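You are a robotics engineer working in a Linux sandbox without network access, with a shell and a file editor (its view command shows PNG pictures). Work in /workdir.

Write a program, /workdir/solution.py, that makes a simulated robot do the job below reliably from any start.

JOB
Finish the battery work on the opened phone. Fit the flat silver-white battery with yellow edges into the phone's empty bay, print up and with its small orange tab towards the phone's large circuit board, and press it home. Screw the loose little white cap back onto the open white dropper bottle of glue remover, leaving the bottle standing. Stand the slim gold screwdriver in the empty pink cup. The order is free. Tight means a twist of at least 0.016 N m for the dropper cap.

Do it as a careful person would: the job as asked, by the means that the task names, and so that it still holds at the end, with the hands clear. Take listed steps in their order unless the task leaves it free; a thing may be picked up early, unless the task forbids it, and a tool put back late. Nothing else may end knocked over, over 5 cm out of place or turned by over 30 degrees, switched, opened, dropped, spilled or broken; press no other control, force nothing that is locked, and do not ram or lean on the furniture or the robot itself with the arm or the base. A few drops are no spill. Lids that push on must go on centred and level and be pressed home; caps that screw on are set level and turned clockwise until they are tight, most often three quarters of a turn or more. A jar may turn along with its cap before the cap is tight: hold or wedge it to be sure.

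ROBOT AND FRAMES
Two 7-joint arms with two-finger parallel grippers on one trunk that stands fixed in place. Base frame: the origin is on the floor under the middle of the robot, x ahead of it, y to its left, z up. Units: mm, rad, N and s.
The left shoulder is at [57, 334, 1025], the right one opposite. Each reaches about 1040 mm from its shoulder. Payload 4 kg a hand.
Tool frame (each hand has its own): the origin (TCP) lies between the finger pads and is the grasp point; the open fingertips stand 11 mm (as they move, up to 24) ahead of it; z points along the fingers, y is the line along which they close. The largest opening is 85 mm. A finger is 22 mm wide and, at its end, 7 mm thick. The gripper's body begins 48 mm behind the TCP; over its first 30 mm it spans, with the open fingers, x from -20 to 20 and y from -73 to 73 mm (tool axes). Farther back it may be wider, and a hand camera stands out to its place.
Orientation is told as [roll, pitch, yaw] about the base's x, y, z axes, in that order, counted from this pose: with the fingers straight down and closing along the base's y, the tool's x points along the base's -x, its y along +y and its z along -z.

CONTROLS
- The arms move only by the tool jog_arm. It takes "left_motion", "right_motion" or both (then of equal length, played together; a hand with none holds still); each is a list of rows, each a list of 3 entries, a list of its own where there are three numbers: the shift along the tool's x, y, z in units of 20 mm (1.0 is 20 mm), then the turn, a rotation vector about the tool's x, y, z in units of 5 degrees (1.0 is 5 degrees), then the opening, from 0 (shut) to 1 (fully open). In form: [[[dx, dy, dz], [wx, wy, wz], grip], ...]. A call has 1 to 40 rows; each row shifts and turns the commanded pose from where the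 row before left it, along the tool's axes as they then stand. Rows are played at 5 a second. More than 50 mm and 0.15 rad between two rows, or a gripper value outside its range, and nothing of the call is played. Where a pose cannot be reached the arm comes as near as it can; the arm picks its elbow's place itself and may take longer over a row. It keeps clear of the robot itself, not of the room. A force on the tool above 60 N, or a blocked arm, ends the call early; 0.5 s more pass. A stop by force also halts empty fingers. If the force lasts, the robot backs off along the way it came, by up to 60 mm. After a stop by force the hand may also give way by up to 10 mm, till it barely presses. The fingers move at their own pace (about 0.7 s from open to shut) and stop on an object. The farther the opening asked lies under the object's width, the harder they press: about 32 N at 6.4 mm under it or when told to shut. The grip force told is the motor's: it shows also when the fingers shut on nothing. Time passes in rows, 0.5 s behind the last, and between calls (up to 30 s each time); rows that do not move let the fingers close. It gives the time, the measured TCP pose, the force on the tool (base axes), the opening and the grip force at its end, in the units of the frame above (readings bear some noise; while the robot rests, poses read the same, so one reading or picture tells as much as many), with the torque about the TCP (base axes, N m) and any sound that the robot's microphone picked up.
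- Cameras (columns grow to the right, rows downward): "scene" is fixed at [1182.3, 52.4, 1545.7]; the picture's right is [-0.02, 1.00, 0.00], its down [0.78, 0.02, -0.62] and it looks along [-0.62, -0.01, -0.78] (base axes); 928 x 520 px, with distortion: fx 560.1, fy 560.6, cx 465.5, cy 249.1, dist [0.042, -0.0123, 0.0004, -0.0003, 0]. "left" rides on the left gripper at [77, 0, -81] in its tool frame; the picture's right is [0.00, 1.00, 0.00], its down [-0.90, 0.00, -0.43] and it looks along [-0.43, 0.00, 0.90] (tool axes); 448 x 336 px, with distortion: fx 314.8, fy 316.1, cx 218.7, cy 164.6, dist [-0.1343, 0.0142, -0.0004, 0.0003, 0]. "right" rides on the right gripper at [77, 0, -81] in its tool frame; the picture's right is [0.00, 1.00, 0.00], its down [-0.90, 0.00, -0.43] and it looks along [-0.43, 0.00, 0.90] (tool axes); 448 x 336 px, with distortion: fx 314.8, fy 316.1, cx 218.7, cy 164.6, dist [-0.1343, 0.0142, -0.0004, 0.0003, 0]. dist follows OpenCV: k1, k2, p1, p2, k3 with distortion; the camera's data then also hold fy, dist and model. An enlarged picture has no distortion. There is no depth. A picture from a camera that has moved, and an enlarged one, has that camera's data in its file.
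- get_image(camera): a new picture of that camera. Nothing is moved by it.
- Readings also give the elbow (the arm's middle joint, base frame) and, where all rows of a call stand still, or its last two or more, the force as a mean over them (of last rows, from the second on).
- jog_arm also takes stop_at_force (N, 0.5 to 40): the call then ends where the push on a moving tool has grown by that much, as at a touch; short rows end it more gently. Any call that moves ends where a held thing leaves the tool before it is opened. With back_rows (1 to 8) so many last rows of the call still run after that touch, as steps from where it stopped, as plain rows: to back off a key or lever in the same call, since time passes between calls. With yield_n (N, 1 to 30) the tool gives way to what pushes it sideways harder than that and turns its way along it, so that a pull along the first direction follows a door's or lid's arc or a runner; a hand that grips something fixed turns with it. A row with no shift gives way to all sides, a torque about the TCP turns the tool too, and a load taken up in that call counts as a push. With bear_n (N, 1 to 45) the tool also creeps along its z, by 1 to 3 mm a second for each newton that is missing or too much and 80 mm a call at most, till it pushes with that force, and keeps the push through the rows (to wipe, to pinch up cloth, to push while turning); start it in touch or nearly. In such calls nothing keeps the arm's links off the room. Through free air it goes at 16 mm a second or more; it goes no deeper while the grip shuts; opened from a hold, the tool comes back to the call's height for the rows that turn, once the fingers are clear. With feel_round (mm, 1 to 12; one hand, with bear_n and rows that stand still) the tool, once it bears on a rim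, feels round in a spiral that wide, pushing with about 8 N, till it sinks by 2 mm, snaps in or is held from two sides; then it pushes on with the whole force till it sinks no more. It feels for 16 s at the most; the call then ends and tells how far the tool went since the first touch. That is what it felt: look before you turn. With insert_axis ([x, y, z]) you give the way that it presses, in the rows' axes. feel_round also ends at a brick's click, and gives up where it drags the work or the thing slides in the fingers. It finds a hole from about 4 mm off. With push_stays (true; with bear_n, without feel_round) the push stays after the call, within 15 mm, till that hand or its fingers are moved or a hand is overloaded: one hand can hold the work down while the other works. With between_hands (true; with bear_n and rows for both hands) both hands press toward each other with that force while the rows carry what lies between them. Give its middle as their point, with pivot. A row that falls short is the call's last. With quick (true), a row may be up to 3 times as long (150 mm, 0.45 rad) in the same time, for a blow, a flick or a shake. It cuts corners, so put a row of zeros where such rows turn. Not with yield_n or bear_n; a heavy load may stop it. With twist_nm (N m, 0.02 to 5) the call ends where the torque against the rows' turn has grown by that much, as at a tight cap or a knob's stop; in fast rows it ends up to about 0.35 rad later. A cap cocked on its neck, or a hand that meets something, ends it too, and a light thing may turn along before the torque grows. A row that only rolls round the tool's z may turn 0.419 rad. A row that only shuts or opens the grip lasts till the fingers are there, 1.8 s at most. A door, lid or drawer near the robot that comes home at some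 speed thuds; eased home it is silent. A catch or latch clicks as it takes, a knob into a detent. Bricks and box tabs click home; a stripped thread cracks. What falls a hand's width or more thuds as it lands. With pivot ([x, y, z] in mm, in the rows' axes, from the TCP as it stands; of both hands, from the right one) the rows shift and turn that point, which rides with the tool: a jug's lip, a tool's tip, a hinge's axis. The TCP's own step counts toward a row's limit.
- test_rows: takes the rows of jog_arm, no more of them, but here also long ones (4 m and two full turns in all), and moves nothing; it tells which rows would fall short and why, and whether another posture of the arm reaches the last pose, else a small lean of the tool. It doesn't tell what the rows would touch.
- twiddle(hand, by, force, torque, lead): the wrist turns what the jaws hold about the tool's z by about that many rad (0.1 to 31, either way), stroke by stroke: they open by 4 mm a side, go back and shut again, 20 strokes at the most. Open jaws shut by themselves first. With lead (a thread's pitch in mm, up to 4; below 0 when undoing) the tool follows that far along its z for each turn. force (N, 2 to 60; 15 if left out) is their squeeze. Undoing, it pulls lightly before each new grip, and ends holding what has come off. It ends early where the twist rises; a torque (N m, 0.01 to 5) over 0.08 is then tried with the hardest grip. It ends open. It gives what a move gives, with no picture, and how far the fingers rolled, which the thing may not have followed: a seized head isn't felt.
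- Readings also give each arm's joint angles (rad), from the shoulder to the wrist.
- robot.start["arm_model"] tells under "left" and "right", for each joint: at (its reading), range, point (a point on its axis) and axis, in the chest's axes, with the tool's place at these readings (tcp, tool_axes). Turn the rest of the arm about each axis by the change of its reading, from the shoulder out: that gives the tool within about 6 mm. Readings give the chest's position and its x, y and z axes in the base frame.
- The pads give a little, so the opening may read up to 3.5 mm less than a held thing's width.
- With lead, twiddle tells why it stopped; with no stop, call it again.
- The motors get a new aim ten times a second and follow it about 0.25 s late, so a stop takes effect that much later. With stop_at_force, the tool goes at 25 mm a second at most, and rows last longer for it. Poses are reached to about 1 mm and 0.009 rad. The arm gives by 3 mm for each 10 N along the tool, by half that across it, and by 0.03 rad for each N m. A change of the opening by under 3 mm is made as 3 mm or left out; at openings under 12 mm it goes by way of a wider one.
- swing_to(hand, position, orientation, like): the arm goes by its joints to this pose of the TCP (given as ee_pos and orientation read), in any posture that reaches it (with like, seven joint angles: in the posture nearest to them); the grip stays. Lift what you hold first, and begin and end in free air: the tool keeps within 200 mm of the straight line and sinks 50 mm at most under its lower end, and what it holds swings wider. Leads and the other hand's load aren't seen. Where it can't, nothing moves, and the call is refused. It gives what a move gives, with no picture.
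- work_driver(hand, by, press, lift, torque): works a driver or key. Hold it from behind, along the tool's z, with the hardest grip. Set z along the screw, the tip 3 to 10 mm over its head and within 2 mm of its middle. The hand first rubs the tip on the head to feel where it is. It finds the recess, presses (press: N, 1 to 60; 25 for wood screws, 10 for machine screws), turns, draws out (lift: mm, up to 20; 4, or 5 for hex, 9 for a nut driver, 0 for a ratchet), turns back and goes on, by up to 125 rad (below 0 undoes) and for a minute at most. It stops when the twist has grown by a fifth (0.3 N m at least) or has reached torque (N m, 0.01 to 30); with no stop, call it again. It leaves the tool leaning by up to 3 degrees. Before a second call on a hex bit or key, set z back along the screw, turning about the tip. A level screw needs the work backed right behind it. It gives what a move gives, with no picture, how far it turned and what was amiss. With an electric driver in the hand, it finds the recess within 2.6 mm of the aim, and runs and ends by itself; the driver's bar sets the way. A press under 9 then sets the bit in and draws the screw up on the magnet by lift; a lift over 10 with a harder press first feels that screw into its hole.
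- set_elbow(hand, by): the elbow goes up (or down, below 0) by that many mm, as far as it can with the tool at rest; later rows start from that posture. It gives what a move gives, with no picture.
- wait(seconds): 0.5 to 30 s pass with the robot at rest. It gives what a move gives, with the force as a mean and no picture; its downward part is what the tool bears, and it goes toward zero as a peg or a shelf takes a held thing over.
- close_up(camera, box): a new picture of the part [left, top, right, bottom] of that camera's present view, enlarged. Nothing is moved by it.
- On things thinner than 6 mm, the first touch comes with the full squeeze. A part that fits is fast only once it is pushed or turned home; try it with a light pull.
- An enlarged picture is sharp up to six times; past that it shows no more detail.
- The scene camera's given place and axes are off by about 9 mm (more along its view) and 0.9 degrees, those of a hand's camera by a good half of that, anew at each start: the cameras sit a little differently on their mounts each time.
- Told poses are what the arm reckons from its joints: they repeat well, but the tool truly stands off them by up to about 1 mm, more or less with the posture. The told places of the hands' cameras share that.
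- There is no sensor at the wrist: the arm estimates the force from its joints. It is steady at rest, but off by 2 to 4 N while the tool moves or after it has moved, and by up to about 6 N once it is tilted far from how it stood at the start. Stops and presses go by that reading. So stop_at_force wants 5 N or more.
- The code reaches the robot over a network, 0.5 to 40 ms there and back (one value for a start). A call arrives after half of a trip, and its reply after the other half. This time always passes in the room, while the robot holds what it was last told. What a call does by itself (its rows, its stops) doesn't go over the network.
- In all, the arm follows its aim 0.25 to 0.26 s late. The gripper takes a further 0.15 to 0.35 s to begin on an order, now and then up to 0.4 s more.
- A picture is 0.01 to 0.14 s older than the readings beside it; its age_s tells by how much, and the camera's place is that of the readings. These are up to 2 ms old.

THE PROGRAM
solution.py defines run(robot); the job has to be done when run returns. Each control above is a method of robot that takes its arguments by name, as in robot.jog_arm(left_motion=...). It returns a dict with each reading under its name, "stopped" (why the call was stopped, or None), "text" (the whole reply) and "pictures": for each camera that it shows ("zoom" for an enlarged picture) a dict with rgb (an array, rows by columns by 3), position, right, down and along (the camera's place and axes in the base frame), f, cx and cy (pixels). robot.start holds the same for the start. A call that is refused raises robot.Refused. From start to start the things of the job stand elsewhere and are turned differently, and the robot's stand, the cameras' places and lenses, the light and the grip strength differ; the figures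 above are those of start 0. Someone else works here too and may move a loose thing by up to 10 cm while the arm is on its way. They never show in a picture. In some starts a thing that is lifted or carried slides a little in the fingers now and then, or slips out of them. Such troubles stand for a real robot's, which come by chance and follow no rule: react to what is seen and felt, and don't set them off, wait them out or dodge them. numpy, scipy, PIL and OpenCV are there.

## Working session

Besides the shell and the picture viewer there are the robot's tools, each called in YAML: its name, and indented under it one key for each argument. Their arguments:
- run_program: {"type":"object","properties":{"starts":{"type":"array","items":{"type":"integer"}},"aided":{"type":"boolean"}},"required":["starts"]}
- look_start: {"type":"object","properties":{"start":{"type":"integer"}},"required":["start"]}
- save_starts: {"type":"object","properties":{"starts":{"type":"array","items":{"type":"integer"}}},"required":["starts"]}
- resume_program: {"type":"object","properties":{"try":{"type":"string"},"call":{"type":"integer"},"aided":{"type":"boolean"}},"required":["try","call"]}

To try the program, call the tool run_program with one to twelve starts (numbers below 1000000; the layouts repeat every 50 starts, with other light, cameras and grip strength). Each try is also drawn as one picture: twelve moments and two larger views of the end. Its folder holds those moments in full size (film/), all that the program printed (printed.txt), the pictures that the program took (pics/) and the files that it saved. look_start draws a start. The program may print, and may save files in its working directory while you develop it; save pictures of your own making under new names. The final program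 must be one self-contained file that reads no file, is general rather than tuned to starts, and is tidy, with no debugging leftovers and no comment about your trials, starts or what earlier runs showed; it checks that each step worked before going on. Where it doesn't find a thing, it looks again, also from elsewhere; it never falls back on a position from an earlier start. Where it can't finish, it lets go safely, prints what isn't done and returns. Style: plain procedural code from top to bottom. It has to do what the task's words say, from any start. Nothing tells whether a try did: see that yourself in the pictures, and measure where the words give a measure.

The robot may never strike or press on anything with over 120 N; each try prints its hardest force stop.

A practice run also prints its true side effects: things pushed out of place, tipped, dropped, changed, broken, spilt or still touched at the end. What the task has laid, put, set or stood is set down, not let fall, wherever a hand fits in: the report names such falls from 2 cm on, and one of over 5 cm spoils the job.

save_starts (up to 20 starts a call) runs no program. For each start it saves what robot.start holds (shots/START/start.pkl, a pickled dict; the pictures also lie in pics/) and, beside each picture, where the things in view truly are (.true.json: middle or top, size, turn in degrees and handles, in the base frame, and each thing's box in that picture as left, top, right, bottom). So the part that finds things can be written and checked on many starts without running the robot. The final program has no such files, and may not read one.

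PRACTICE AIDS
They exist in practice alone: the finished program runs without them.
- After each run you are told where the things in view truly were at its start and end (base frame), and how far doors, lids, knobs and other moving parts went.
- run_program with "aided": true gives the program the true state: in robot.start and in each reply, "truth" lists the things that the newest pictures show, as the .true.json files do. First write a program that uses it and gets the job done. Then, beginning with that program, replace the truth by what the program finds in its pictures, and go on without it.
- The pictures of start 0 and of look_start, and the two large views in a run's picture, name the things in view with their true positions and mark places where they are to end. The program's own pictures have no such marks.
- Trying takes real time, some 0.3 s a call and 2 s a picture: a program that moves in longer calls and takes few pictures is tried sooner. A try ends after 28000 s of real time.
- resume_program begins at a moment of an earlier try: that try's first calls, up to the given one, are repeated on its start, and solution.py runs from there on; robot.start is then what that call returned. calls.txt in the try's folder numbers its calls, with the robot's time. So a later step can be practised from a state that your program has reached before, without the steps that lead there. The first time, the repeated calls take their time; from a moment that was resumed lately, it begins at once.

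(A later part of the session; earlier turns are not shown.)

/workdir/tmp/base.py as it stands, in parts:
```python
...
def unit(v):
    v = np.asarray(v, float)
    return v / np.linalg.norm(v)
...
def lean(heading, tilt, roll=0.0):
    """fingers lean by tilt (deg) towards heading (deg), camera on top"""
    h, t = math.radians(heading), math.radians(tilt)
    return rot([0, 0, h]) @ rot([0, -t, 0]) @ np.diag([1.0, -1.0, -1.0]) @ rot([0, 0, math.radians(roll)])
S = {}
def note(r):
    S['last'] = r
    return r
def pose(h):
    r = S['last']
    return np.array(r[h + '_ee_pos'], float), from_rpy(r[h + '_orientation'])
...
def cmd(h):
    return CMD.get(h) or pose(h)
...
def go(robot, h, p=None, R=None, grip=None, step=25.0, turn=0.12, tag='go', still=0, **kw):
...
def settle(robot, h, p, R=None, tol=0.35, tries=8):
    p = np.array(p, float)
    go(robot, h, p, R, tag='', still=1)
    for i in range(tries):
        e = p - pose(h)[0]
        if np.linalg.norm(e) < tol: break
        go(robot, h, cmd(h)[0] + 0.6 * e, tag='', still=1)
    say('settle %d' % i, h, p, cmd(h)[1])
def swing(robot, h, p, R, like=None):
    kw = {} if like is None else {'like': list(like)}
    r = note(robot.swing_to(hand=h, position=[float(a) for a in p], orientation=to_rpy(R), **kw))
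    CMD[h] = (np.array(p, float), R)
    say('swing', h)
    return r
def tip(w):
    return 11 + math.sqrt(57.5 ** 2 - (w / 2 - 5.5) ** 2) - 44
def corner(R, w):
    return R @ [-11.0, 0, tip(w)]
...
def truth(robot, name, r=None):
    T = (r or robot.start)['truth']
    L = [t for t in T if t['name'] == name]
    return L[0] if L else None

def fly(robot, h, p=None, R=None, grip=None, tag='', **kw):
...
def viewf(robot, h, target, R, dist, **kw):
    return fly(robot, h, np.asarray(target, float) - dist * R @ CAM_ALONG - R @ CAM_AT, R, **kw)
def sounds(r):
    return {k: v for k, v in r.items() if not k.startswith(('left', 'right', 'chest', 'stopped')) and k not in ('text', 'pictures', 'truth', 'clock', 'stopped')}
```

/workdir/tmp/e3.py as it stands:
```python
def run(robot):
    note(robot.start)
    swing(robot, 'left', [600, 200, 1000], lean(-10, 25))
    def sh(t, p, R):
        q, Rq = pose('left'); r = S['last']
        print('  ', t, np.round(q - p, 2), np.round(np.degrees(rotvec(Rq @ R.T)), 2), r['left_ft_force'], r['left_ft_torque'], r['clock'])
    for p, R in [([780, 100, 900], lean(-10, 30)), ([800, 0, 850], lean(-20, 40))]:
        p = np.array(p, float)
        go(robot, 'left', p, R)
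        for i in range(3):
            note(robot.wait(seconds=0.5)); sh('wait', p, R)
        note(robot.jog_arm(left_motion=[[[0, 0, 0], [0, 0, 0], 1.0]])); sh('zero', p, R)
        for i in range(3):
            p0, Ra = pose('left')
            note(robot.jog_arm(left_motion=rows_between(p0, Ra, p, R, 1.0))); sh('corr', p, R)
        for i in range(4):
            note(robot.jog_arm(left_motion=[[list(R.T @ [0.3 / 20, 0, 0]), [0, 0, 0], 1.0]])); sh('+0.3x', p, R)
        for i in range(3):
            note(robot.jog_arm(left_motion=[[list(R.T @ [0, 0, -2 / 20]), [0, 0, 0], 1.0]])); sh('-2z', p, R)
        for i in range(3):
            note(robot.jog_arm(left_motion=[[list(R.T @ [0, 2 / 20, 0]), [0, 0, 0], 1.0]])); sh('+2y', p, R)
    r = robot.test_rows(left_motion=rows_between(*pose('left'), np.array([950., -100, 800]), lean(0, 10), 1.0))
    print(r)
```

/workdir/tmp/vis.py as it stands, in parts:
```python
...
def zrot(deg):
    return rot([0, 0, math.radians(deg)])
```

View /workdir/tmp/m1.png

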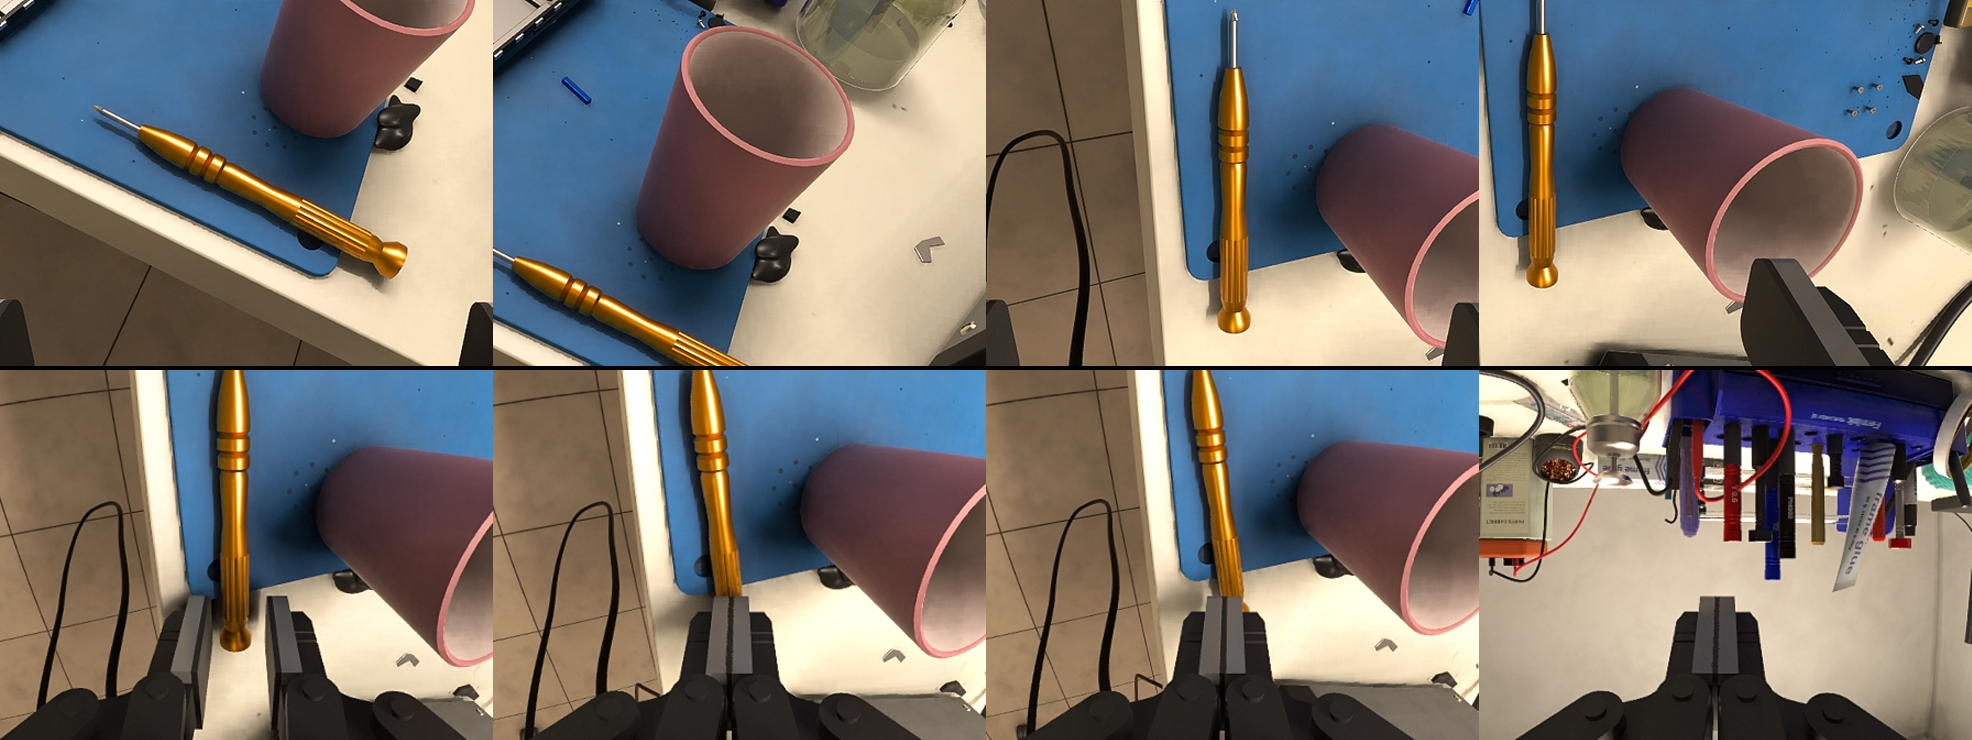

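```bash
cd /workdir; cat > tmp/e12.py <<'E'
NAMES = ('phone battery', 'opened phone', 'dropper cap', 'glue remover bottle', 'precision screwdriver', 'pen cup')
SEEN = {}
def upd():
    for t in S['last'].get('truth') or []:
        if t['name'] in NAMES:
            old = SEEN.get(t['name'])
            if old and t['name'] != S.get('held') and np.linalg.norm(np.subtract(old['centre'], t['centre'])) > 6:
                print('   MOVED', t['name'], old['centre'], old['yaw'], '->', t['centre'], t['yaw'], t['tilt'], 't', S['last']['clock'], 'tcp', pose(S['h'])[0])
            SEEN[t['name']] = t
def see(robot, h):
    r = robot.get_image(camera=h); S['last']['truth'] = r['truth']; upd()
def C(n): return np.array(SEEN[n]['centre'], float)
def held(tag, h):
    upd(); t = SEEN[S['held']]; p, R = pose(h); r = S['last']
    print('  ', tag, 'inhand', (R.T @ (C(S['held']) - p)).round(0), t['centre'], t['yaw'], t['tilt'], 'w', r[h + '_gripper_width'], (r['stopped'] or '')[:60], sounds(r) or '', r['clock'])
    return 'left the tool' in (r['stopped'] or '') or r[h + '_gripper_width'] < 3
def run(robot):
    note(robot.start); S['h'] = 'left'; upd()
    S['o'] = np.array(truth(robot, 'opened phone')['centre']) - [851, -37, 772]
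    for f in (battery, cap, driver):
        S['held'] = None
        f(robot)
def battery(robot):
    h = 'left'; o = S['o']
    swing(robot, h, [600, 200, 1000], lean(-10, 25))
    viewf(robot, h, np.array([830, 60, 765]) + o, lean(0, 38), 330); see(robot, h)
    for i in range(2):
        yaw = SEEN['phone battery']['yaw'] + 90
        ba = C('phone battery') - zrot(yaw) @ [5.5, 0, 0]; ba[2] = 763.4
        R = lean(yaw, 38); g = ba - corner(R, 62.5)
        fly(robot, h, g + [0, 0, 20], R, 76); c = C('phone battery'); see(robot, h)
        if np.linalg.norm(c - C('phone battery')) < 3: break
    fly(robot, h, g, step=8)
    go(robot, h, grip=52, still=4, tag=''); S['held'] = 'phone battery'; held('grip', h)
    go(robot, h, g + [0, 0, 30], still=2, step=8, tag='')
    if not held('lift', h):
        t = C('opened phone') + [-13, 1, 25]; R = lean(-9, 41)
        for a in (0.5, 1):
            go(robot, h, (1 - a) * (g + [0, 0, 30]) + a * (t - corner(R, 62.5)), R, step=12, still=2, tag='')
            if held('carry', h): break
        else:
            see(robot, h)
            go(robot, h, cmd(h)[0] - [0, 0, 28], step=2, stop_at_force=5, tag=''); held('down', h)
    go(robot, h, grip=72, still=3, tag=''); held('open', h)
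    fly(robot, h, cmd(h)[0] + [0, 0, 80])
def cap(robot):
    h = 'left'; o = S['o']
    viewf(robot, h, np.array([820, 200, 765]) + o, lean(-8, 38), 300); see(robot, h)
    for i in range(2):
        c = C('dropper cap'); c[2] = SEEN['dropper cap']['foot_top_z'][0] - 0.5
        R = lean(-8, 35); fw = unit([R[0, 2], R[1, 2], 0])
        g = c + [0, 0, 2.0] - 0.5 * fw - corner(R, 13)
        fly(robot, h, g + [0, 0, 45], R, 28); c0 = C('dropper cap'); see(robot, h)
        if np.linalg.norm(c0 - C('dropper cap')) < 3: break
    fly(robot, h, g, step=8)
    go(robot, h, grip=0, still=4, tag=''); S['held'] = 'dropper cap'; held('grip', h)
    off = c - pose(h)[0]
    go(robot, h, g + [0, 0, 52], step=8, still=2, tag='')
    if not held('lift', h):
        b = C('glue remover bottle'); b[2] = 759.5
        go(robot, h, b + [0, 0, 50] - off, step=12, still=2, tag='')
        if not held('carry', h):
            see(robot, h)
            go(robot, h, cmd(h)[0] - [0, 0, 16], step=1, stop_at_force=5, tag=''); held('down', h)
    go(robot, h, grip=28, still=3, tag=''); held('open', h)
    fly(robot, h, cmd(h)[0] + [0, 0, 80])
    fly(robot, h, [550, 300, 1000])
def driver(robot):
    h = S['h'] = 'right'; o = S['o']
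    swing(robot, h, [600, -150, 1050], lean(10, 25, -70))
    viewf(robot, h, np.array([790, -140, 765]) + o, lean(0, 20, -90), 260); see(robot, h)
    for i in range(2):
        sd = C('precision screwdriver'); yaw = SEEN['precision screwdriver']['yaw']
        R = lean(yaw, 13, -90); w = 16
        g = sd + zrot(yaw) @ [0, -36, 0]
        p = g - R[:, 2] * (tip(9) - 1.5)
        fly(robot, h, p - 70 * R[:, 2], R, w); see(robot, h)
        if np.linalg.norm(sd - C('precision screwdriver')) < 3: break
    fly(robot, h, p - 10 * R[:, 2], step=12)
    go(robot, h, cmd(h)[0] + 22 * R[:, 2], step=1, stop_at_force=5, tag='')
    p1, R1 = pose(h)
    print('low corner', (p1 + R1 @ [0, -w / 2 - 7, tip(w)]).round(1), 'q4', S['last']['right_joint angles'][3])
    go(robot, h, cmd(h)[0] - [0, 0, 1.5], still=1, tag='')
    go(robot, h, grip=0, still=4, tag=''); S['held'] = 'precision screwdriver'; held('grip', h)
    go(robot, h, cmd(h)[0] - 20 * R[:, 2], step=5, still=2, tag='')
    if held('lift', h): return
    go(robot, h, cmd(h)[0] + [-30, 0, 80], step=12, still=2, tag='')
    if held('lift', h): return
    cup = C('pen cup'); cup[2] = 767
    tipv = np.array([89.0, 0, tip(9) - 1.5])
    R = lean(12, 65, 180); fw = unit([R[0, 2], R[1, 2], 0])
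    go(robot, h, cup + [0, 0, 80] - R @ tipv, R, step=12, turn=0.08, still=2, tag='')
    if held('over', h): return
    go(robot, h, cup + [0, 0, 6] - 12 * fw - R @ tipv, step=8, still=2, tag=''); held('in', h)
    go(robot, h, cmd(h)[0] - [0, 0, 14], step=1, stop_at_force=5, tag=''); held('down', h)
    go(robot, h, grip=30, still=4, tag=''); held('open', h)
    go(robot, h, cmd(h)[0] - 50 * R[:, 2], still=4, tag=''); held('back', h)
E
cat tmp/base.py tmp/vis.py tmp/e12.py > solution.py
```

```text
(no output)
```

run_program:
  starts: [1,2,3,4]
  aided: true

```text
start 1: the program ran to its end; ended at 83 s after 42 calls; force stops 0; side effects: cup tipped; cup was pushed out of place; loose screw was pushed out of place; picture: runs/014_start1/film.png
truly, at the start (base frame, mm): opened phone middle [851.0, -37.0, 772.0], turned -99.0 degrees; glue remover bottle middle [864.0, 225.0, 779.0], turned 62.0 degrees; precision screwdriver middle [775.0, -153.0, 767.0], turned 0.0 degrees; cup top [825.0, -160.0, 767.0], turned -90.0 degrees; temperature down key middle [793.0, -273.0, 868.0], slid to -0.0 (shut 0.0, open 2.0); temperature up key middle [783.0, -295.0, 868.0], slid to -0.0 (shut 0.0, open 2.0); air flow dial middle [783.0, -282.0, 834.0], turned to 120.0 degrees (shut 0.0, open 240.0); hot air handpiece middle [780.0, -389.0, 854.0], turned -108.0 degrees; pen cup middle [825.0, -160.0, 793.0], turned -90.0 degrees; charging port board middle [782.0, -26.0, 768.0], turned -99.0 degrees; glue wad middle [831.0, -194.0, 763.0], turned -91.0 degrees; near clamp screw middle [786.0, 293.0, 772.0], turned to -0.0 degrees (shut -3240.0, open 3240.0); hot air station middle [838.0, -351.0, 843.0], turned -114.0 degrees; volume key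 middle [858.0, -100.0, 764.0], turned -90.0 degrees; dropper cap middle [790.0, 200.0, 770.0], turned -90.0 degrees; earthing lead middle [744.0, -350.0, 701.0]
truly, at the end (base frame, mm): opened phone middle [851.0, -37.0, 772.0], turned -99.0 degrees; glue remover bottle middle [864.0, 225.0, 779.0], turned 62.0 degrees; precision screwdriver middle [899.0, -143.0, 770.0], turned 103.0 degrees; cup top [844.0, -152.0, 784.0], turned -80.0 degrees; pen cup middle [869.0, -146.0, 786.0], turned -80.0 degrees; glue wad middle [831.0, -194.0, 763.0], turned -91.0 degrees; rubber scrap middle [856.0, -192.0, 761.0], turned -79.0 degrees; phone screw middle [869.0, -200.0, 761.0], turned 116.0 degrees; volume key middle [858.0, -100.0, 764.0], turned -90.0 degrees; glue scrap middle [906.0, -178.0, 763.0], turned -90.0 degrees; steel bracket middle [878.0, -258.0, 760.0], turned -90.0 degrees; charging port board middle [782.0, -26.0, 768.0], turned -99.0 degrees; hot air station middle [838.0, -351.0, 843.0], turned -114.0 degrees; cable scrap middle [944.0, -156.0, 763.0], turned -84.0 degrees; repair mat middle [852.0, -24.0, 761.0], turned -88.0 degrees; main board middle [906.0, -46.0, 776.0], turned -99.0 degrees
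truly, parts that move: temperature down key slides from 0 (shut) to 2 (open) mm: -0 at the start, -0 to -0 on the way, -0 at the end; temperature up key slides from 0 (shut) to 2 (open) mm: -0 at the start, -0 to -0 on the way, -0 at the end; air flow dial turns from 0 (shut) to 240 (open) degrees: 120 at the start, 120 to 120 on the way, 120 at the end; near clamp screw turns from -3240 (shut) to 3240 (open) degrees: -0 at the start, -0 to -0 on the way, -0 at the end; near holder jaw slides from -18 (shut) to 18 (open) mm: 0 at the start, 0 to 0 on the way, 0 at the end; far holder jaw slides from -18 (shut) to 18 (open) mm: 0 at the start, 0 to 0 on the way, 0 at the end; far clamp screw turns from -3240 (shut) to 3240 (open) degrees: 0 at the start, 0 to 0 on the way, 0 at the end
hand [-5.  1. 61.] [995.0, 163.0, 811.0] -90.0 0 w 0.0   35.3
   open inhand [-6.  1. 61.] [995.0, 163.0, 811.0] -90.0 0 w 28.0   37.2
SHORT [961.  168.8 892.8] e [-28.5   5.  -67.1] [-0.1 -0.5  0. ]  F [0.0, 0.8, -2.1] T [-0.03, -0.26, -0.1] w 28.0 0.0 q6 1.061 t 39.2 
clock: 39.2
left_ee_pos: [961.0, 168.8, 892.8]
left_orientation: [0.005, 0.656, 3.004]
left_ft_force: [0.0, 0.8, -2.1]
left_ft_torque: [-0.03, -0.26, -0.1]
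left_gripper_width: 28.0
left_finger_force: 0.0
left_joint angles: [0.19, 1.398, 0.482, 0.028, -0.457, 1.061, -0.042]
left_elbow: [468.9, 257.2,
SHORT [961.1 168.7 895.8] e [-28.4   4.9 -64.1] [-0.  -0.8  0.1]  F [0.7, 2.3, -3.1] T [-0.19, -0.24, -0.25] w 28.0 0.1 q6 1.058 t 40.3 
clock: 40.3
left_ee_pos: [961.1, 168.7, 895.8]
left_orientation: [0.003, 0.66, 3.004]
left_ft_force: [0.7, 2.3, -3.1]
left_ft_torque: [-0.19, -0.24, -0.25]
left_gripper_width: 28.0
left_finger_force: 0.1
left_joint angles: [0.194, 1.389, 0.492, 0.04, -0.468, 1.058, -0.04]
left_elbow: [467.9, 255.9, 
SHORT [961.3 168.8 899.9] e [-28.2   5.  -60. ] [-0.  -0.9  0.1]  F [0.3, 3.0, -1.6] T [-0.27, -0.17, -0.25] w 28.0 0.2 q6 1.059 t 41.4 
clock: 41.4
left_ee_pos: [961.3, 168.8, 899.9]
left_orientation: [0.003, 0.663, 3.004]
left_ft_force: [0.3, 3.0, -1.6]
left_ft_torque: [-0.27, -0.17, -0.25]
left_gripper_width: 28.0
left_finger_force: 0.2
left_joint angles: [0.195, 1.384, 0.522, 0.042, -0.497, 1.059, -0.038]
left_elbow: [466.8, 255.
swing [ 599.8 -150.1 1049.9] e [-0.2 -0.1 -0.1] [0.  0.3 0.2]  F [0.8, -0.9, -0.7] T [0.1, 0.19, -0.04] w 85.2 0.0 q6 0.862 t 50.8 
low corner [ 760.1 -189.3  762.6] q4 0.935
   grip inhand [36.  1. 23.] [775.0, -153.0, 767.0] 0.0 90 w 8.8   63.6
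   lift inhand [36.  0. 23.] [771.0, -153.0, 786.0] 0.0 90 w 8.8   65.4
   lift inhand [36.  1. 23.] [741.0, -153.0, 865.0] 0.0 90 w 8.8   67.9
   over inhand [36.  1. 23.] [847.0, -154.0, 895.0] 111.0 25 w 8.8   73.6
   in inhand [36.  0. 23.] [835.0, -157.0, 822.0] 111.0 25 w 8.8   76.6
   MOVED pen cup [825.0, -160.0, 793.0] -90.0 -> [842.0, -157.0, 798.0] -89.0 31 t 79.5 tcp [ 829.9 -158.8  851.4]
   down inhand [25. -1. 46.] [860.0, -153.0, 809.0] 98.0 63 w 0.0 stopped in row 14 (right hand): the held thing left the tool  79.5
   open inhand [25.  0. 47.] [861.0, -152.0, 809.0] 97.0 64 w 30.0   81.5
   MOVED pen cup [842.0, -157.0, 798.0] -89.0 -> [869.0, -146.0, 786.0] -80.0 86 t 83.2 tcp [ 785.3 -168.7  872.4]
   back inhand [ 43.   1. 149.] [899.0, -143.0, 770.0] 103.0 92 w 30.0   83.2

start 2: the program ran to its end; ended at 98 s after 46 calls; force stops 0; side effects: cup tipped; cup was pushed out of place; picture: runs/014_start2/film.png
truly, at the start (base frame, mm): opened phone middle [901.0, -87.0, 772.0], turned -99.0 degrees; glue remover bottle middle [944.0, 150.0, 779.0], turned -49.0 degrees; precision screwdriver middle [825.0, -203.0, 767.0], turned 0.0 degrees; cup top [907.0, -193.0, 767.0], turned -115.0 degrees; near clamp screw middle [836.0, 243.0, 772.0], turned to -0.0 degrees (shut -3240.0, open 3240.0); dropper cap middle [840.0, 150.0, 770.0], turned -90.0 degrees
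truly, at the end (base frame, mm): opened phone middle [901.0, -87.0, 772.0], turned -99.0 degrees; glue remover bottle middle [944.0, 149.0, 779.0], turned -49.0 degrees; precision screwdriver middle [964.0, -190.0, 778.0], turned 96.0 degrees; cup top [912.0, -195.0, 783.0], turned -72.0 degrees; pen cup middle [936.0, -186.0, 786.0], turned -72.0 degrees; glue wad middle [881.0, -244.0, 763.0], turned -92.0 degrees; rubber scrap middle [906.0, -246.0, 761.0], turned -90.0 degrees; volume key middle [908.0, -150.0, 764.0], turned -90.0 degrees; glue scrap middle [956.0, -228.0, 763.0], turned -90.0 degrees; phone battery middle [891.0, -84.0, 777.0], turned -96.0 degrees; steel bracket middle [928.0, -308.0, 760.0], turned -90.0 degrees; charging port board middle [832.0, -76.0, 768.0], turned -99.0 degrees; screw magnet middle [992.0, -185.0, 764.0], turned -90.0 degrees; cable scrap middle [992.0, -204.0, 763.0], turned -90.0 degrees; main board middle [956.0, -96.0, 776.0], turned -99.0 degrees; pump dish middle [1032.0, -249.0, 862.0], slid to -0.0 (shut 0.0, open 7.0)
truly, parts that move: near clamp screw turns from -3240 (shut) to 3240 (open) degrees: -0 at the start, -0 to -0 on the way, -0 at the end; near holder jaw slides from -18 (shut) to 18 (open) mm: 0 at the start, 0 to 0 on the way, 0 at the end; far holder jaw slides from -18 (shut) to 18 (open) mm: 0 at the start, 0 to 0 on the way, 0 at the end; far clamp screw turns from -3240 (shut) to 3240 (open) degrees: 0 at the start, 0 to 0 on the way, 0 at the end; warm preset key slides from 0 (shut) to 2 (open) mm: -0 at the start, -0 to -0 on the way, -0 at the end; air flow dial turns from 0 (shut) to 240 (open) degrees: 120 at the start, 120 to 120 on the way, 120 at the end; station power switch turns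 from -12 (shut) to 12 (open) degrees: 12 at the start, 12 to 12 on the way, 12 at the end; pump dish slides from 0 (shut) to 7 (open) mm: -0 at the start, -0 to -0 on the way, -0 at the end
 T [-0.09, 0.1, 0.32] w 27.7 0.0 q6 1.103 t 36.4 
clock: 36.4
left_ee_pos: [946.4, 132.3, 901.0]
left_orientation: [0.002, 0.639, 3.004]
left_ft_force: [0.6, -0.7, -0.9]
left_ft_torque: [-0.09, 0.1, 0.32]
left_gripper_width: 27.7
left_finger_force: 0.0
left_joint angles: [0.26, 1.375, 0.915, 0.047, -0.852, 1.103, -0.094]
left_elbow: [462.0, 231.0, 
SHORT [947.3 132.4 899.9] e [-92.2  18.6  27. ] [-0.3 -1.6  0. ]  F [0.0, -0.8, -0.3] T [0.01, 0.07, 0.28] w 27.7 0.1 q6 1.1 t 37.2 
clock: 37.2
left_ee_pos: [947.3, 132.4, 899.9]
left_orientation: [0.002, 0.64, 3.004]
left_ft_force: [0.0, -0.8, -0.3]
left_ft_torque: [0.01, 0.07, 0.28]
left_gripper_width: 27.7
left_finger_force: 0.1
left_joint angles: [0.258, 1.379, 0.915, 0.042, -0.852, 1.1, -0.096]
left_elbow: [462.2, 232.0, 11
   MOVED dropper cap [1045.0, 113.0, 811.0] -90.0 -> [840.0, 150.0, 770.0] -90.0 0 t 37.2 tcp [947.3 132.4 899.9]
   MOVED dropper cap [840.0, 150.0, 770.0] -90.0 -> [1045.0, 113.0, 811.0] -90.0 0 t 39.7 tcp [834.1 150.7 833.3]
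   grip inhand [188.   7. 104.] [1045.0, 113.0, 811.0] -90.0 0 w 13.3   43.8
   lift inhand [158.   7. 147.] [1045.0, 113.0, 811.0] -90.0 0 w 13.3   46.1
   carry inhand [75. 21. 86.] [1045.0, 113.0, 811.0] -90.0 0 w 13.3   48.8
   down inhand [81. 21. 77.] [1045.0, 113.0, 811.0] -90.0 0 w 13.3 stopped in row 16 (left hand): the force on the tool changed  52.6
   open inhand [81. 21. 77.] [1045.0, 113.0, 811.0] -90.0 0 w 27.7   54.5
swing [ 600.2 -149.9 1050.1] e [0.2 0.1 0.1] [0.2 0.1 0.3]  F [0.4, -1.5, -0.7] T [0.19, 0.1, 0.21] w 85.3 0.2 q6 0.852 t 65.4 
low corner [ 811.6 -238.7  761.5] q4 0.642
   grip inhand [36. -0. 22.] [825.0, -203.0, 767.0] 0.0 90 w 8.6   79.0
   lift inhand [35.  0. 22.] [821.0, -203.0, 785.0] 0.0 90 w 8.6   80.7
   lift inhand [35. -0. 22.] [790.0, -204.0, 864.0] 0.0 90 w 8.6   83.2
   over inhand [34. -0. 23.] [929.0, -189.0, 895.0] 112.0 25 w 8.6   89.0
   in inhand [34. -0. 22.] [916.0, -192.0, 822.0] 111.0 25 w 8.6   91.9
   MOVED pen cup [907.0, -193.0, 793.0] -115.0 -> [923.0, -190.0, 798.0] -113.0 31 t 94.6 tcp [ 910.3 -192.5  850.9]
   down inhand [24. -1. 47.] [942.0, -187.0, 809.0] 67.0 62 w 0.0 stopped in row 12 (right hand): the held thing left the tool  94.6
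   open inhand [24.  0. 48.] [943.0, -185.0, 809.0] 68.0 63 w 29.9   96.8
   MOVED pen cup [924.0, -189.0, 798.0] -112.0 -> [936.0, -186.0, 786.0] -72.0 85 t 98.5 tcp [ 865.6 -201.8  872.4]
   back inhand [ 43.  -9. 130.] [964.0, -190.0, 778.0] 96.0 77 w 29.9   98.5

start 3: the program ran to its end; ended at 82 s after 42 calls; force stops 0; side effects: gold driver on the floor; picture: runs/014_start3/film.png
truly, at the start (base frame, mm): opened phone middle [901.0, -87.0, 772.0], turned -99.0 degrees; glue remover bottle middle [909.0, 174.0, 779.0], turned 43.0 degrees; precision screwdriver middle [825.0, -203.0, 767.0], turned 0.0 degrees; cup top [875.0, -210.0, 767.0], turned -90.0 degrees; warm preset key middle [820.0, -374.0, 868.0], slid to -0.0 (shut 0.0, open 2.0); temperature up key middle [833.0, -345.0, 868.0], slid to -0.0 (shut 0.0, open 2.0); temperature down key middle [843.0, -323.0, 868.0], slid to -0.0 (shut 0.0, open 2.0); air flow dial middle [833.0, -332.0, 834.0], turned to 120.0 degrees (shut 0.0, open 240.0); station power switch middle [818.0, -373.0, 829.0], turned to 12.0 degrees (shut -12.0, open 12.0); hot air handpiece middle [830.0, -439.0, 854.0], turned -108.0 degrees
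truly, at the end (base frame, mm): opened phone middle [900.0, -87.0, 772.0], turned -99.0 degrees; glue remover bottle middle [909.0, 174.0, 779.0], turned 43.0 degrees; cup top [875.0, -210.0, 767.0], turned -90.0 degrees; air flow dial middle [833.0, -332.0, 834.0], turned to 120.0 degrees (shut 0.0, open 240.0); pen cup middle [875.0, -210.0, 793.0], turned -90.0 degrees; glue wad middle [881.0, -244.0, 763.0], turned -93.0 degrees; volume key middle [908.0, -150.0, 764.0], turned -90.0 degrees; hot air handpiece middle [830.0, -439.0, 854.0], turned -108.0 degrees; hot air station middle [888.0, -401.0, 843.0], turned -114.0 degrees; steel bracket middle [928.0, -308.0, 760.0], turned -90.0 degrees; charging port board middle [832.0, -76.0, 768.0], turned -99.0 degrees; glue scrap middle [956.0, -228.0, 763.0], turned -90.0 degrees; phone battery middle [893.0, -86.0, 774.0], turned -100.0 degrees; repair mat middle [902.0, -74.0, 761.0], turned -88.0 degrees; cable scrap middle [992.0, -204.0, 763.0], turned -90.0 degrees; screw magnet middle [991.0, -185.0, 764.0], turned -90.0 degrees
truly, parts that move: warm preset key slides from 0 (shut) to 2 (open) mm: -0 at the start, -0 to -0 on the way, -0 at the end; temperature up key slides from 0 (shut) to 2 (open) mm: -0 at the start, -0 to -0 on the way, -0 at the end; temperature down key slides from 0 (shut) to 2 (open) mm: -0 at the start, -0 to -0 on the way, -0 at the end; air flow dial turns from 0 (shut) to 240 (open) degrees: 120 at the start, 120 to 120 on the way, 120 at the end; station power switch turns from -12 (shut) to 12 (open) degrees: 12 at the start, 12 to 12 on the way, 12 at the end; near clamp screw turns from -3240 (shut) to 3240 (open) degrees: -0 at the start, -0 to -0 on the way, -0 at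 the end; near holder jaw slides from -18 (shut) to 18 (open) mm: 0 at the start, 0 to 0 on the way, 0 at the end; far holder jaw slides from -18 (shut) to 18 (open) mm: 0 at the start, 0 to 0 on the way, 0 at the end
811.0] -90.0 0 t 32.8 tcp [793.9 160.9 946.6]
SHORT [947.7 132.8 899.4] e [-91.8  19.   26.5] [-0.  -1.9  0.4]  F [1.1, 2.0, 3.0] T [-0.13, 0.4, 0.02] w 28.1 0.1 q6 1.094 t 35.7 
clock: 35.7
left_ee_pos: [947.7, 132.8, 899.4]
left_orientation: [-0.005, 0.643, 3.006]
left_ft_force: [1.1, 2.0, 3.0]
left_ft_torque: [-0.13, 0.4, 0.02]
left_gripper_width: 28.1
left_finger_force: 0.1
left_joint angles: [0.255, 1.381, 0.716, 0.038, -0.642, 1.094, -0.105]
left_elbow: [461.9, 232.1, 
SHORT [948.2 132.3 899.3] e [-91.3  18.5  26.4] [-0.1 -1.9  0.3]  F [1.1, 1.7, 3.2] T [-0.1, 0.35, -0.04] w 28.1 0.1 q6 1.093 t 36.5 
clock: 36.5
left_ee_pos: [948.2, 132.3, 899.3]
left_orientation: [-0.003, 0.644, 3.006]
left_ft_force: [1.1, 1.7, 3.2]
left_ft_torque: [-0.1, 0.35, -0.04]
left_gripper_width: 28.1
left_finger_force: 0.1
left_joint angles: [0.253, 1.382, 0.714, 0.033, -0.642, 1.093, -0.108]
left_elbow: [463.0, 233.0,
SHORT [949.  133.  898.6] e [-90.5  19.2  25.7] [-0.1 -2.   0.3]  F [0.8, 1.9, 3.1] T [-0.15, 0.36, -0.06] w 28.1 0.1 q6 1.094 t 37.4 
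clock: 37.4
left_ee_pos: [949.0, 133.0, 898.6]
left_orientation: [-0.003, 0.646, 3.005]
left_ft_force: [0.8, 1.9, 3.1]
left_ft_torque: [-0.15, 0.36, -0.06]
left_gripper_width: 28.1
left_finger_force: 0.1
left_joint angles: [0.25, 1.388, 0.716, 0.023, -0.642, 1.094, -0.112]
left_elbow: [463.1, 234.0,
   MOVED dropper cap [1045.0, 113.0, 811.0] -90.0 -> [840.0, 150.0, 770.0] -90.0 0 t 37.4 tcp [949.  133.  898.6]
   MOVED dropper cap [840.0, 150.0, 770.0] -90.0 -> [1045.0, 113.0, 811.0] -90.0 0 t 39.9 tcp [834.3 149.9 833. ]
   grip inhand [188.   6. 104.] [1045.0, 113.0, 811.0] -90.0 0 w 13.3   44.2
   lift inhand [158.   7. 147.] [1045.0, 113.0, 811.0] -90.0 0 w 13.3   46.5
   carry inhand [106.  39. 109.] [1045.0, 113.0, 811.0] -90.0 0 w 13.3   48.9
   down inhand [112.  39. 100.] [1045.0, 113.0, 811.0] -90.0 0 w 13.3 stopped in row 13 (left hand): the force on the tool changed  52.1
   open inhand [112.  39. 100.] [1045.0, 113.0, 811.0] -90.0 0 w 28.1   53.9
swing [ 600.4 -149.9 1050.2] e [0.4 0.1 0.2] [-0.2  0.2 -0.2]  F [-0.3, -0.7, -0.1] T [0.05, 0.14, 0.06] w 85.3 0.0 q6 0.853 t 64.6 
low corner [ 811.  -239.1  762.4] q4 0.634
   grip inhand [36. -1. 23.] [825.0, -203.0, 767.0] 0.0 90 w 8.6   78.2
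   lift inhand [35. -1. 23.] [820.0, -203.0, 784.0] 0.0 90 w 8.6   79.9
   lift inhand [ 168. -164.  497.] [740.0, -71.0, 363.0] 72.0 19 w 0.0 stopped in row 8 (right hand): the held thing left the tool; {'heard': 'thud'} 81.8

start 4: the program ran to its end; ended at 68 s after 38 calls; force stops 0; side effects: gold driver on the floor; picture: runs/014_start4/film.png
truly, at the start (base frame, mm): opened phone middle [851.0, -37.0, 772.0], turned -99.0 degrees; glue remover bottle middle [848.0, 195.0, 779.0], turned 31.0 degrees; precision screwdriver middle [775.0, -153.0, 767.0], turned 0.0 degrees; cup top [825.0, -160.0, 767.0], turned -90.0 degrees; warm preset key middle [770.0, -324.0, 868.0], slid to -0.0 (shut 0.0, open 2.0); temperature up key middle [783.0, -294.0, 868.0], slid to -0.0 (shut 0.0, open 2.0); air flow dial middle [784.0, -282.0, 834.0], turned to 120.0 degrees (shut 0.0, open 240.0); station power switch middle [768.0, -323.0, 829.0], turned to 12.0 degrees (shut -12.0, open 12.0); hot air handpiece middle [780.0, -388.0, 854.0], turned -108.0 degrees; pen cup middle [825.0, -160.0, 793.0], turned -90.0 degrees; charging port board middle [782.0, -26.0, 768.0], turned -99.0 degrees; glue wad middle [831.0, -193.0, 763.0], turned -91.0 degrees; hot air station middle [838.0, -351.0, 843.0], turned -114.0 degrees; earthing lead middle [744.0, -350.0, 701.0]; rubber scrap middle [856.0, -196.0, 761.0], turned -90.0 degrees; volume key middle [858.0, -100.0, 764.0], turned -90.0 degrees
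truly, at the end (base frame, mm): opened phone middle [851.0, -37.0, 772.0], turned -99.0 degrees; glue remover bottle middle [848.0, 195.0, 779.0], turned 31.0 degrees; cup top [825.0, -160.0, 767.0], turned -90.0 degrees; pen cup middle [825.0, -160.0, 793.0], turned -90.0 degrees; glue wad middle [831.0, -193.0, 763.0], turned -91.0 degrees; rubber scrap middle [856.0, -196.0, 761.0], turned -90.0 degrees; volume key middle [858.0, -100.0, 764.0], turned -90.0 degrees; steel bracket middle [878.0, -257.0, 760.0], turned -90.0 degrees; hot air station middle [838.0, -351.0, 843.0], turned -114.0 degrees; hot air handpiece middle [780.0, -388.0, 854.0], turned -108.0 degrees; glue scrap middle [906.0, -178.0, 763.0], turned -90.0 degrees; charging port board middle [782.0, -26.0, 768.0], turned -99.0 degrees; repair mat middle [852.0, -24.0, 761.0], turned -88.0 degrees; cable scrap middle [942.0, -154.0, 763.0], turned -90.0 degrees; screw magnet middle [942.0, -134.0, 764.0], turned -90.0 degrees; earthing lead middle [744.0, -350.0, 701.0]
truly, parts that move: warm preset key slides from 0 (shut) to 2 (open) mm: -0 at the start, -0 to -0 on the way, -0 at the end; temperature up key slides from 0 (shut) to 2 (open) mm: -0 at the start, -0 to -0 on the way, -0 at the end; air flow dial turns from 0 (shut) to 240 (open) degrees: 120 at the start, 120 to 120 on the way, 120 at the end; station power switch turns from -12 (shut) to 12 (open) degrees: 12 at the start, 12 to 12 on the way, 12 at the end; near clamp screw turns from -3240 (shut) to 3240 (open) degrees: -0 at the start, -0 to -0 on the way, -0 at the end; near holder jaw slides from -18 (shut) to 18 (open) mm: 0 at the start, 0 to 0 on the way, 0 at the end; far holder jaw slides from -18 (shut) to 18 (open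) mm: 0 at the start, 0 to 0 on the way, 0 at the end; far clamp screw turns from -3240 (shut) to 3240 (open) degrees: 0 at the start, 0 to 0 on the way, 0 at the end
43, 1.059, -0.049]
left_elbow: [470.1, 255.0,
SHORT [962.2 169.5 862.8] e [-27.3   5.7  34.9] [-0.1 -0.9  0. ]  F [-0.9, 2.2, 0.4] T [-0.38, 0.15, -0.2] w 28.5 0.1 q6 1.042 t 33.8 
clock: 33.8
left_ee_pos: [962.2, 169.5, 862.8]
left_orientation: [-0.004, 0.646, 3.002]
left_ft_force: [-0.9, 2.2, 0.4]
left_ft_torque: [-0.38, 0.15, -0.2]
left_gripper_width: 28.5
left_finger_force: 0.1
left_joint angles: [0.202, 1.431, 0.892, 0.035, -0.859, 1.042, -0.044]
left_elbow: [470.2, 252.9
   grip inhand [-5.  2. 61.] [995.0, 163.0, 811.0] -90.0 0 w 0.0   35.7
   lift inhand [-6.  1. 62.] [995.0, 163.0, 811.0] -90.0 0 w 0.0   36.5
   open inhand [-6.  1. 62.] [995.0, 163.0, 811.0] -90.0 0 w 28.0   38.4
SHORT [961.  169.1 892.5] e [-28.5   5.3 -67.4] [-0.  -0.6  0. ]  F [-1.2, 1.0, -0.8] T [-0.29, -0.12, -0.18] w 28.0 0.1 q6 1.072 t 40.2 
clock: 40.2
left_ee_pos: [961.0, 169.1, 892.5]
left_orientation: [-0.005, 0.656, 3.002]
left_ft_force: [-1.2, 1.0, -0.8]
left_ft_torque: [-0.29, -0.12, -0.18]
left_gripper_width: 28.0
left_finger_force: 0.1
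left_joint angles: [0.206, 1.395, 0.942, 0.033, -0.906, 1.072, -0.045]
left_elbow: [467.9, 25
SHORT [961.5 169.5 896.9] e [-28.    5.7 -63. ] [-0.4 -0.8 -0. ]  F [-2.4, 3.7, -0.6] T [-0.6, -0.25, -0.27] w 28.0 0.0 q6 1.075 t 41.2 
clock: 41.2
left_ee_pos: [961.5, 169.5, 896.9]
left_orientation: [0.003, 0.66, 3.006]
left_ft_force: [-2.4, 3.7, -0.6]
left_ft_torque: [-0.6, -0.25, -0.27]
left_gripper_width: 28.0
left_finger_force: 0.0
left_joint angles: [0.201, 1.391, 0.937, 0.028, -0.909, 1.075, -0.045]
left_elbow: [468.1, 254.9
SHORT [961.8 169.2 900.6] e [-27.7   5.4 -59.3] [-0.4 -0.9 -0. ]  F [-2.9, 3.8, -0.9] T [-0.68, -0.25, -0.23] w 28.0 0.1 q6 1.077 t 42.3 
clock: 42.3
left_ee_pos: [961.8, 169.2, 900.6]
left_orientation: [0.003, 0.663, 3.006]
left_ft_force: [-2.9, 3.8, -0.9]
left_ft_torque: [-0.68, -0.25, -0.23]
left_gripper_width: 28.0
left_finger_force: 0.1
left_joint angles: [0.201, 1.386, 0.937, 0.026, -0.908, 1.077, -0.045]
left_elbow: [468.0, 255
swing [ 599.7 -149.5 1049.8] e [-0.3  0.5 -0.2] [-0.2  0.1 -0.1]  F [-1.2, 0.7, 0.1] T [0.04, -0.06, -0.23] w 85.2 0.1 q6 0.855 t 51.7 
low corner [ 760.9 -188.8  762.3] q4 0.935
   grip inhand [36. -0. 23.] [775.0, -153.0, 767.0] 0.0 90 w 8.8   64.6
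   lift inhand [36.  0. 22.] [771.0, -154.0, 785.0] 0.0 90 w 8.8   66.3
   lift inhand [ 291. -233.  817.] [701.0, 102.0, 16.0] 168.0 101 w 0.0 stopped in row 6 (right hand): the held thing left the tool; {'heard': 'thud, thud'} 68.1
```

```bash
cd /workdir; for k in 1 2 3 4; do echo == $k; grep -E "inhand|MOVED" runs/014_start$k/printed.txt | head -6 | cut -c1-170; done
```

```text
== 1
   grip inhand [-5.  1. 21.] [818.0, 84.0, 765.0] -90.0 0 w 62.8   16.7
   lift inhand [-21.  -9.  41.] [817.0, 94.0, 765.0] -90.0 0 w 52.4 stopped in row 4 (left hand): the held thing left the tool;   17.9
   open inhand [-22.  -9.  41.] [817.0, 94.0, 765.0] -90.0 0 w 72.4   19.6
   MOVED dropper cap [790.0, 200.0, 770.0] -90.0 -> [995.0, 163.0, 811.0] -90.0 0 t 23.7 tcp [744.7 211.  947.7]
   grip inhand [-4.  1. 60.] [995.0, 163.0, 811.0] -90.0 0 w 0.0   34.5
   lift inhand [-5.  1. 61.] [995.0, 163.0, 811.0] -90.0 0 w 0.0   35.3
== 2
   grip inhand [-5. -0. 21.] [868.0, 35.0, 765.0] -90.0 0 w 62.6   16.6
   lift inhand [-5.  0. 20.] [867.0, 35.0, 795.0] -90.0 0 w 62.6   18.3
   carry inhand [-5. -1. 20.] [881.0, -26.0, 797.0] -99.0 3 w 62.6   20.4
   carry inhand [-22.  -2.  35.] [891.0, -84.0, 777.0] -96.0 4 w 52.6 stopped in row 7 (left hand): the held thing left the tool;   22.1
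   open inhand [-22.  -2.  35.] [891.0, -84.0, 777.0] -96.0 4 w 72.4   23.8
   MOVED dropper cap [840.0, 150.0, 770.0] -90.0 -> [1045.0, 113.0, 811.0] -90.0 0 t 33.1 tcp [795.6 160.9 946.1]
== 3
   grip inhand [-7.  1. 22.] [868.0, 34.0, 765.0] -90.0 0 w 62.6   16.3
   lift inhand [-7.  1. 22.] [867.0, 34.0, 793.0] -90.0 0 w 62.6   18.1
   carry inhand [-7. -0. 22.] [881.0, -27.0, 794.0] -99.0 3 w 62.6   20.2
   carry inhand [-7. -0. 22.] [894.0, -87.0, 796.0] -99.0 3 w 62.6   22.3
   down inhand [-6.  0. 22.] [894.0, -88.0, 777.0] -99.0 3 w 62.6 stopped in row 13 (left hand): the force on the tool changed  25.5
   open inhand [-10.  -1.  23.] [893.0, -86.0, 774.0] -100.0 4 w 72.0   27.2
== 4
   grip inhand [-5.  0. 20.] [817.0, 85.0, 765.0] -90.0 0 w 62.8   15.5
   lift inhand [-5. -0. 20.] [817.0, 85.0, 795.0] -90.0 0 w 62.8   17.2
   carry inhand [-23.  -5.  36.] [829.0, 29.0, 773.0] -99.0 8 w 52.5 stopped in row 8 (left hand): the held thing left the tool;   19.1
   open inhand [-23.  -5.  36.] [829.0, 29.0, 773.0] -99.0 8 w 72.5   20.9
   MOVED dropper cap [790.0, 200.0, 770.0] -90.0 -> [995.0, 163.0, 811.0] -90.0 0 t 25.3 tcp [744.6 210.6 946.7]
   grip inhand [-5.  2. 61.] [995.0, 163.0, 811.0] -90.0 0 w 0.0   35.7
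```

View /workdir/runs/014_start4/film.png

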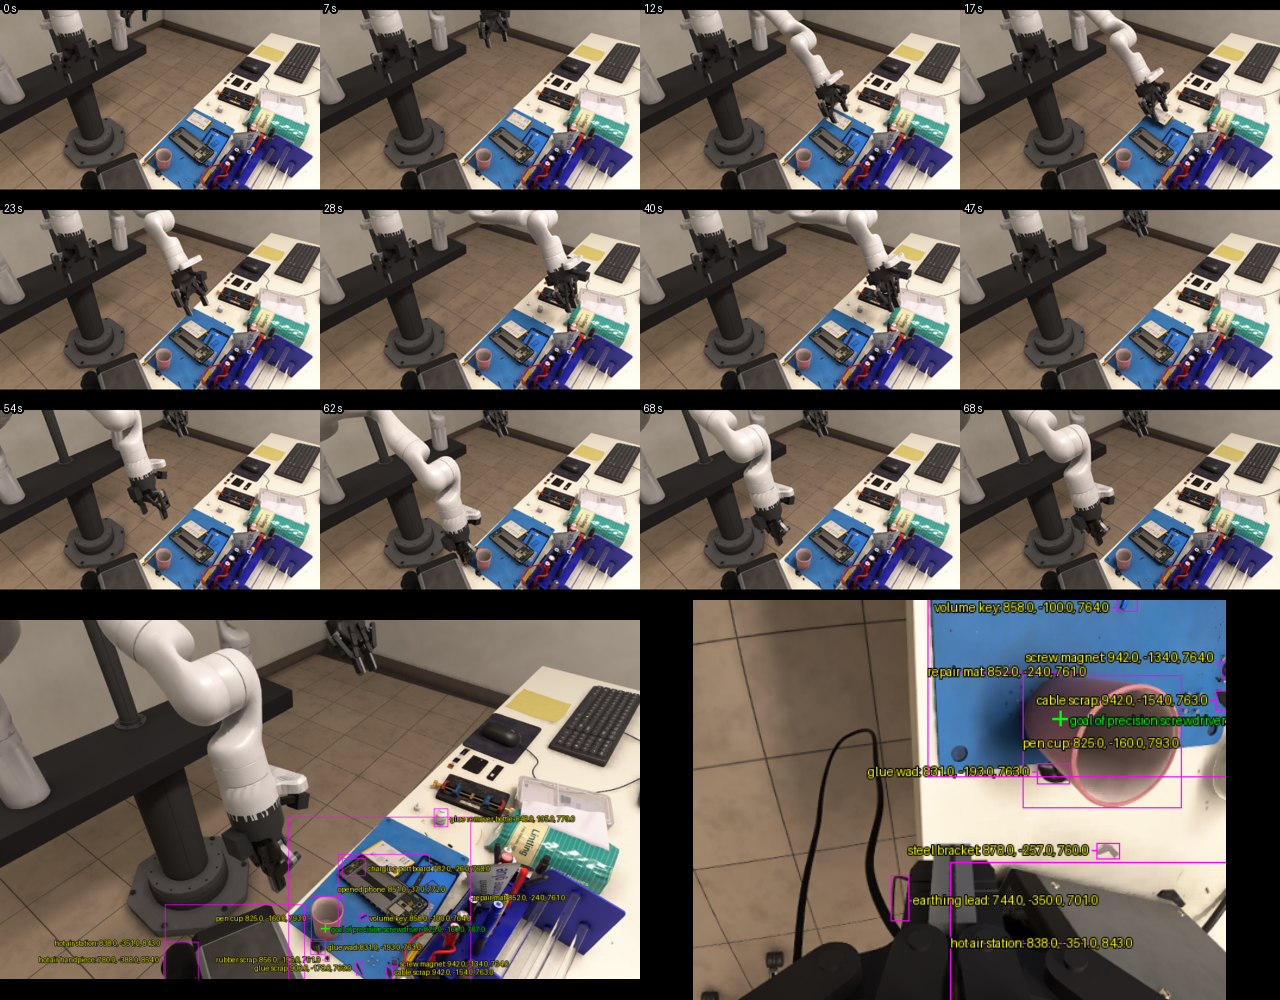

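```bash
cd /workdir; cat > tmp/quiet.py <<'E'
import builtins
_OUT = open('out.txt', 'w')
def print(*a, **k):
    builtins.print(*a, file=_OUT, flush=True, **k)
E
python3 - <<'E'
s=open('/workdir/tmp/e12.py').read()
s=s.replace("if t['name'] in NAMES:","if t['name'] in NAMES and not (t['name'] == 'dropper cap' and t['centre'][0] - S.get('o', [0])[0] > 985):")
s=s.replace("note(robot.start); S['h'] = 'left'; upd()\n    S['o'] = np.array(truth(robot, 'opened phone')['centre']) - [851, -37, 772]","note(robot.start); S['h'] = 'left'\n    S['o'] = np.array(truth(robot, 'opened phone')['centre']) - [851, -37, 772]; upd()")
s=s.replace("for f in (battery, cap, driver):","swing(robot, 'left', [600, 200, 1000], lean(-10, 25))\n    for f in (cap, battery):")
s=s.replace("""    swing(robot, h, [600, 200, 1000], lean(-10, 25))
    viewf(robot, h, np.array([830, 60""","""    viewf(robot, h, np.array([830, 60""")
s=s.replace("    fly(robot, h, [550, 300, 1000])\n","")
s=s.replace("""            see(robot, h)
            go(robot, h, cmd(h)[0] - [0, 0, 16]""","""            see(robot, h); settle(robot, h, b + [0, 0, 47] - off); held('settled', h)
            go(robot, h, cmd(h)[0] - [0, 0, 16]""")
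open('/workdir/tmp/e13.py','w').write(s)
E
cat tmp/quiet.py tmp/base.py tmp/vis.py tmp/e13.py > solution.py
```

```text
(no output)
```

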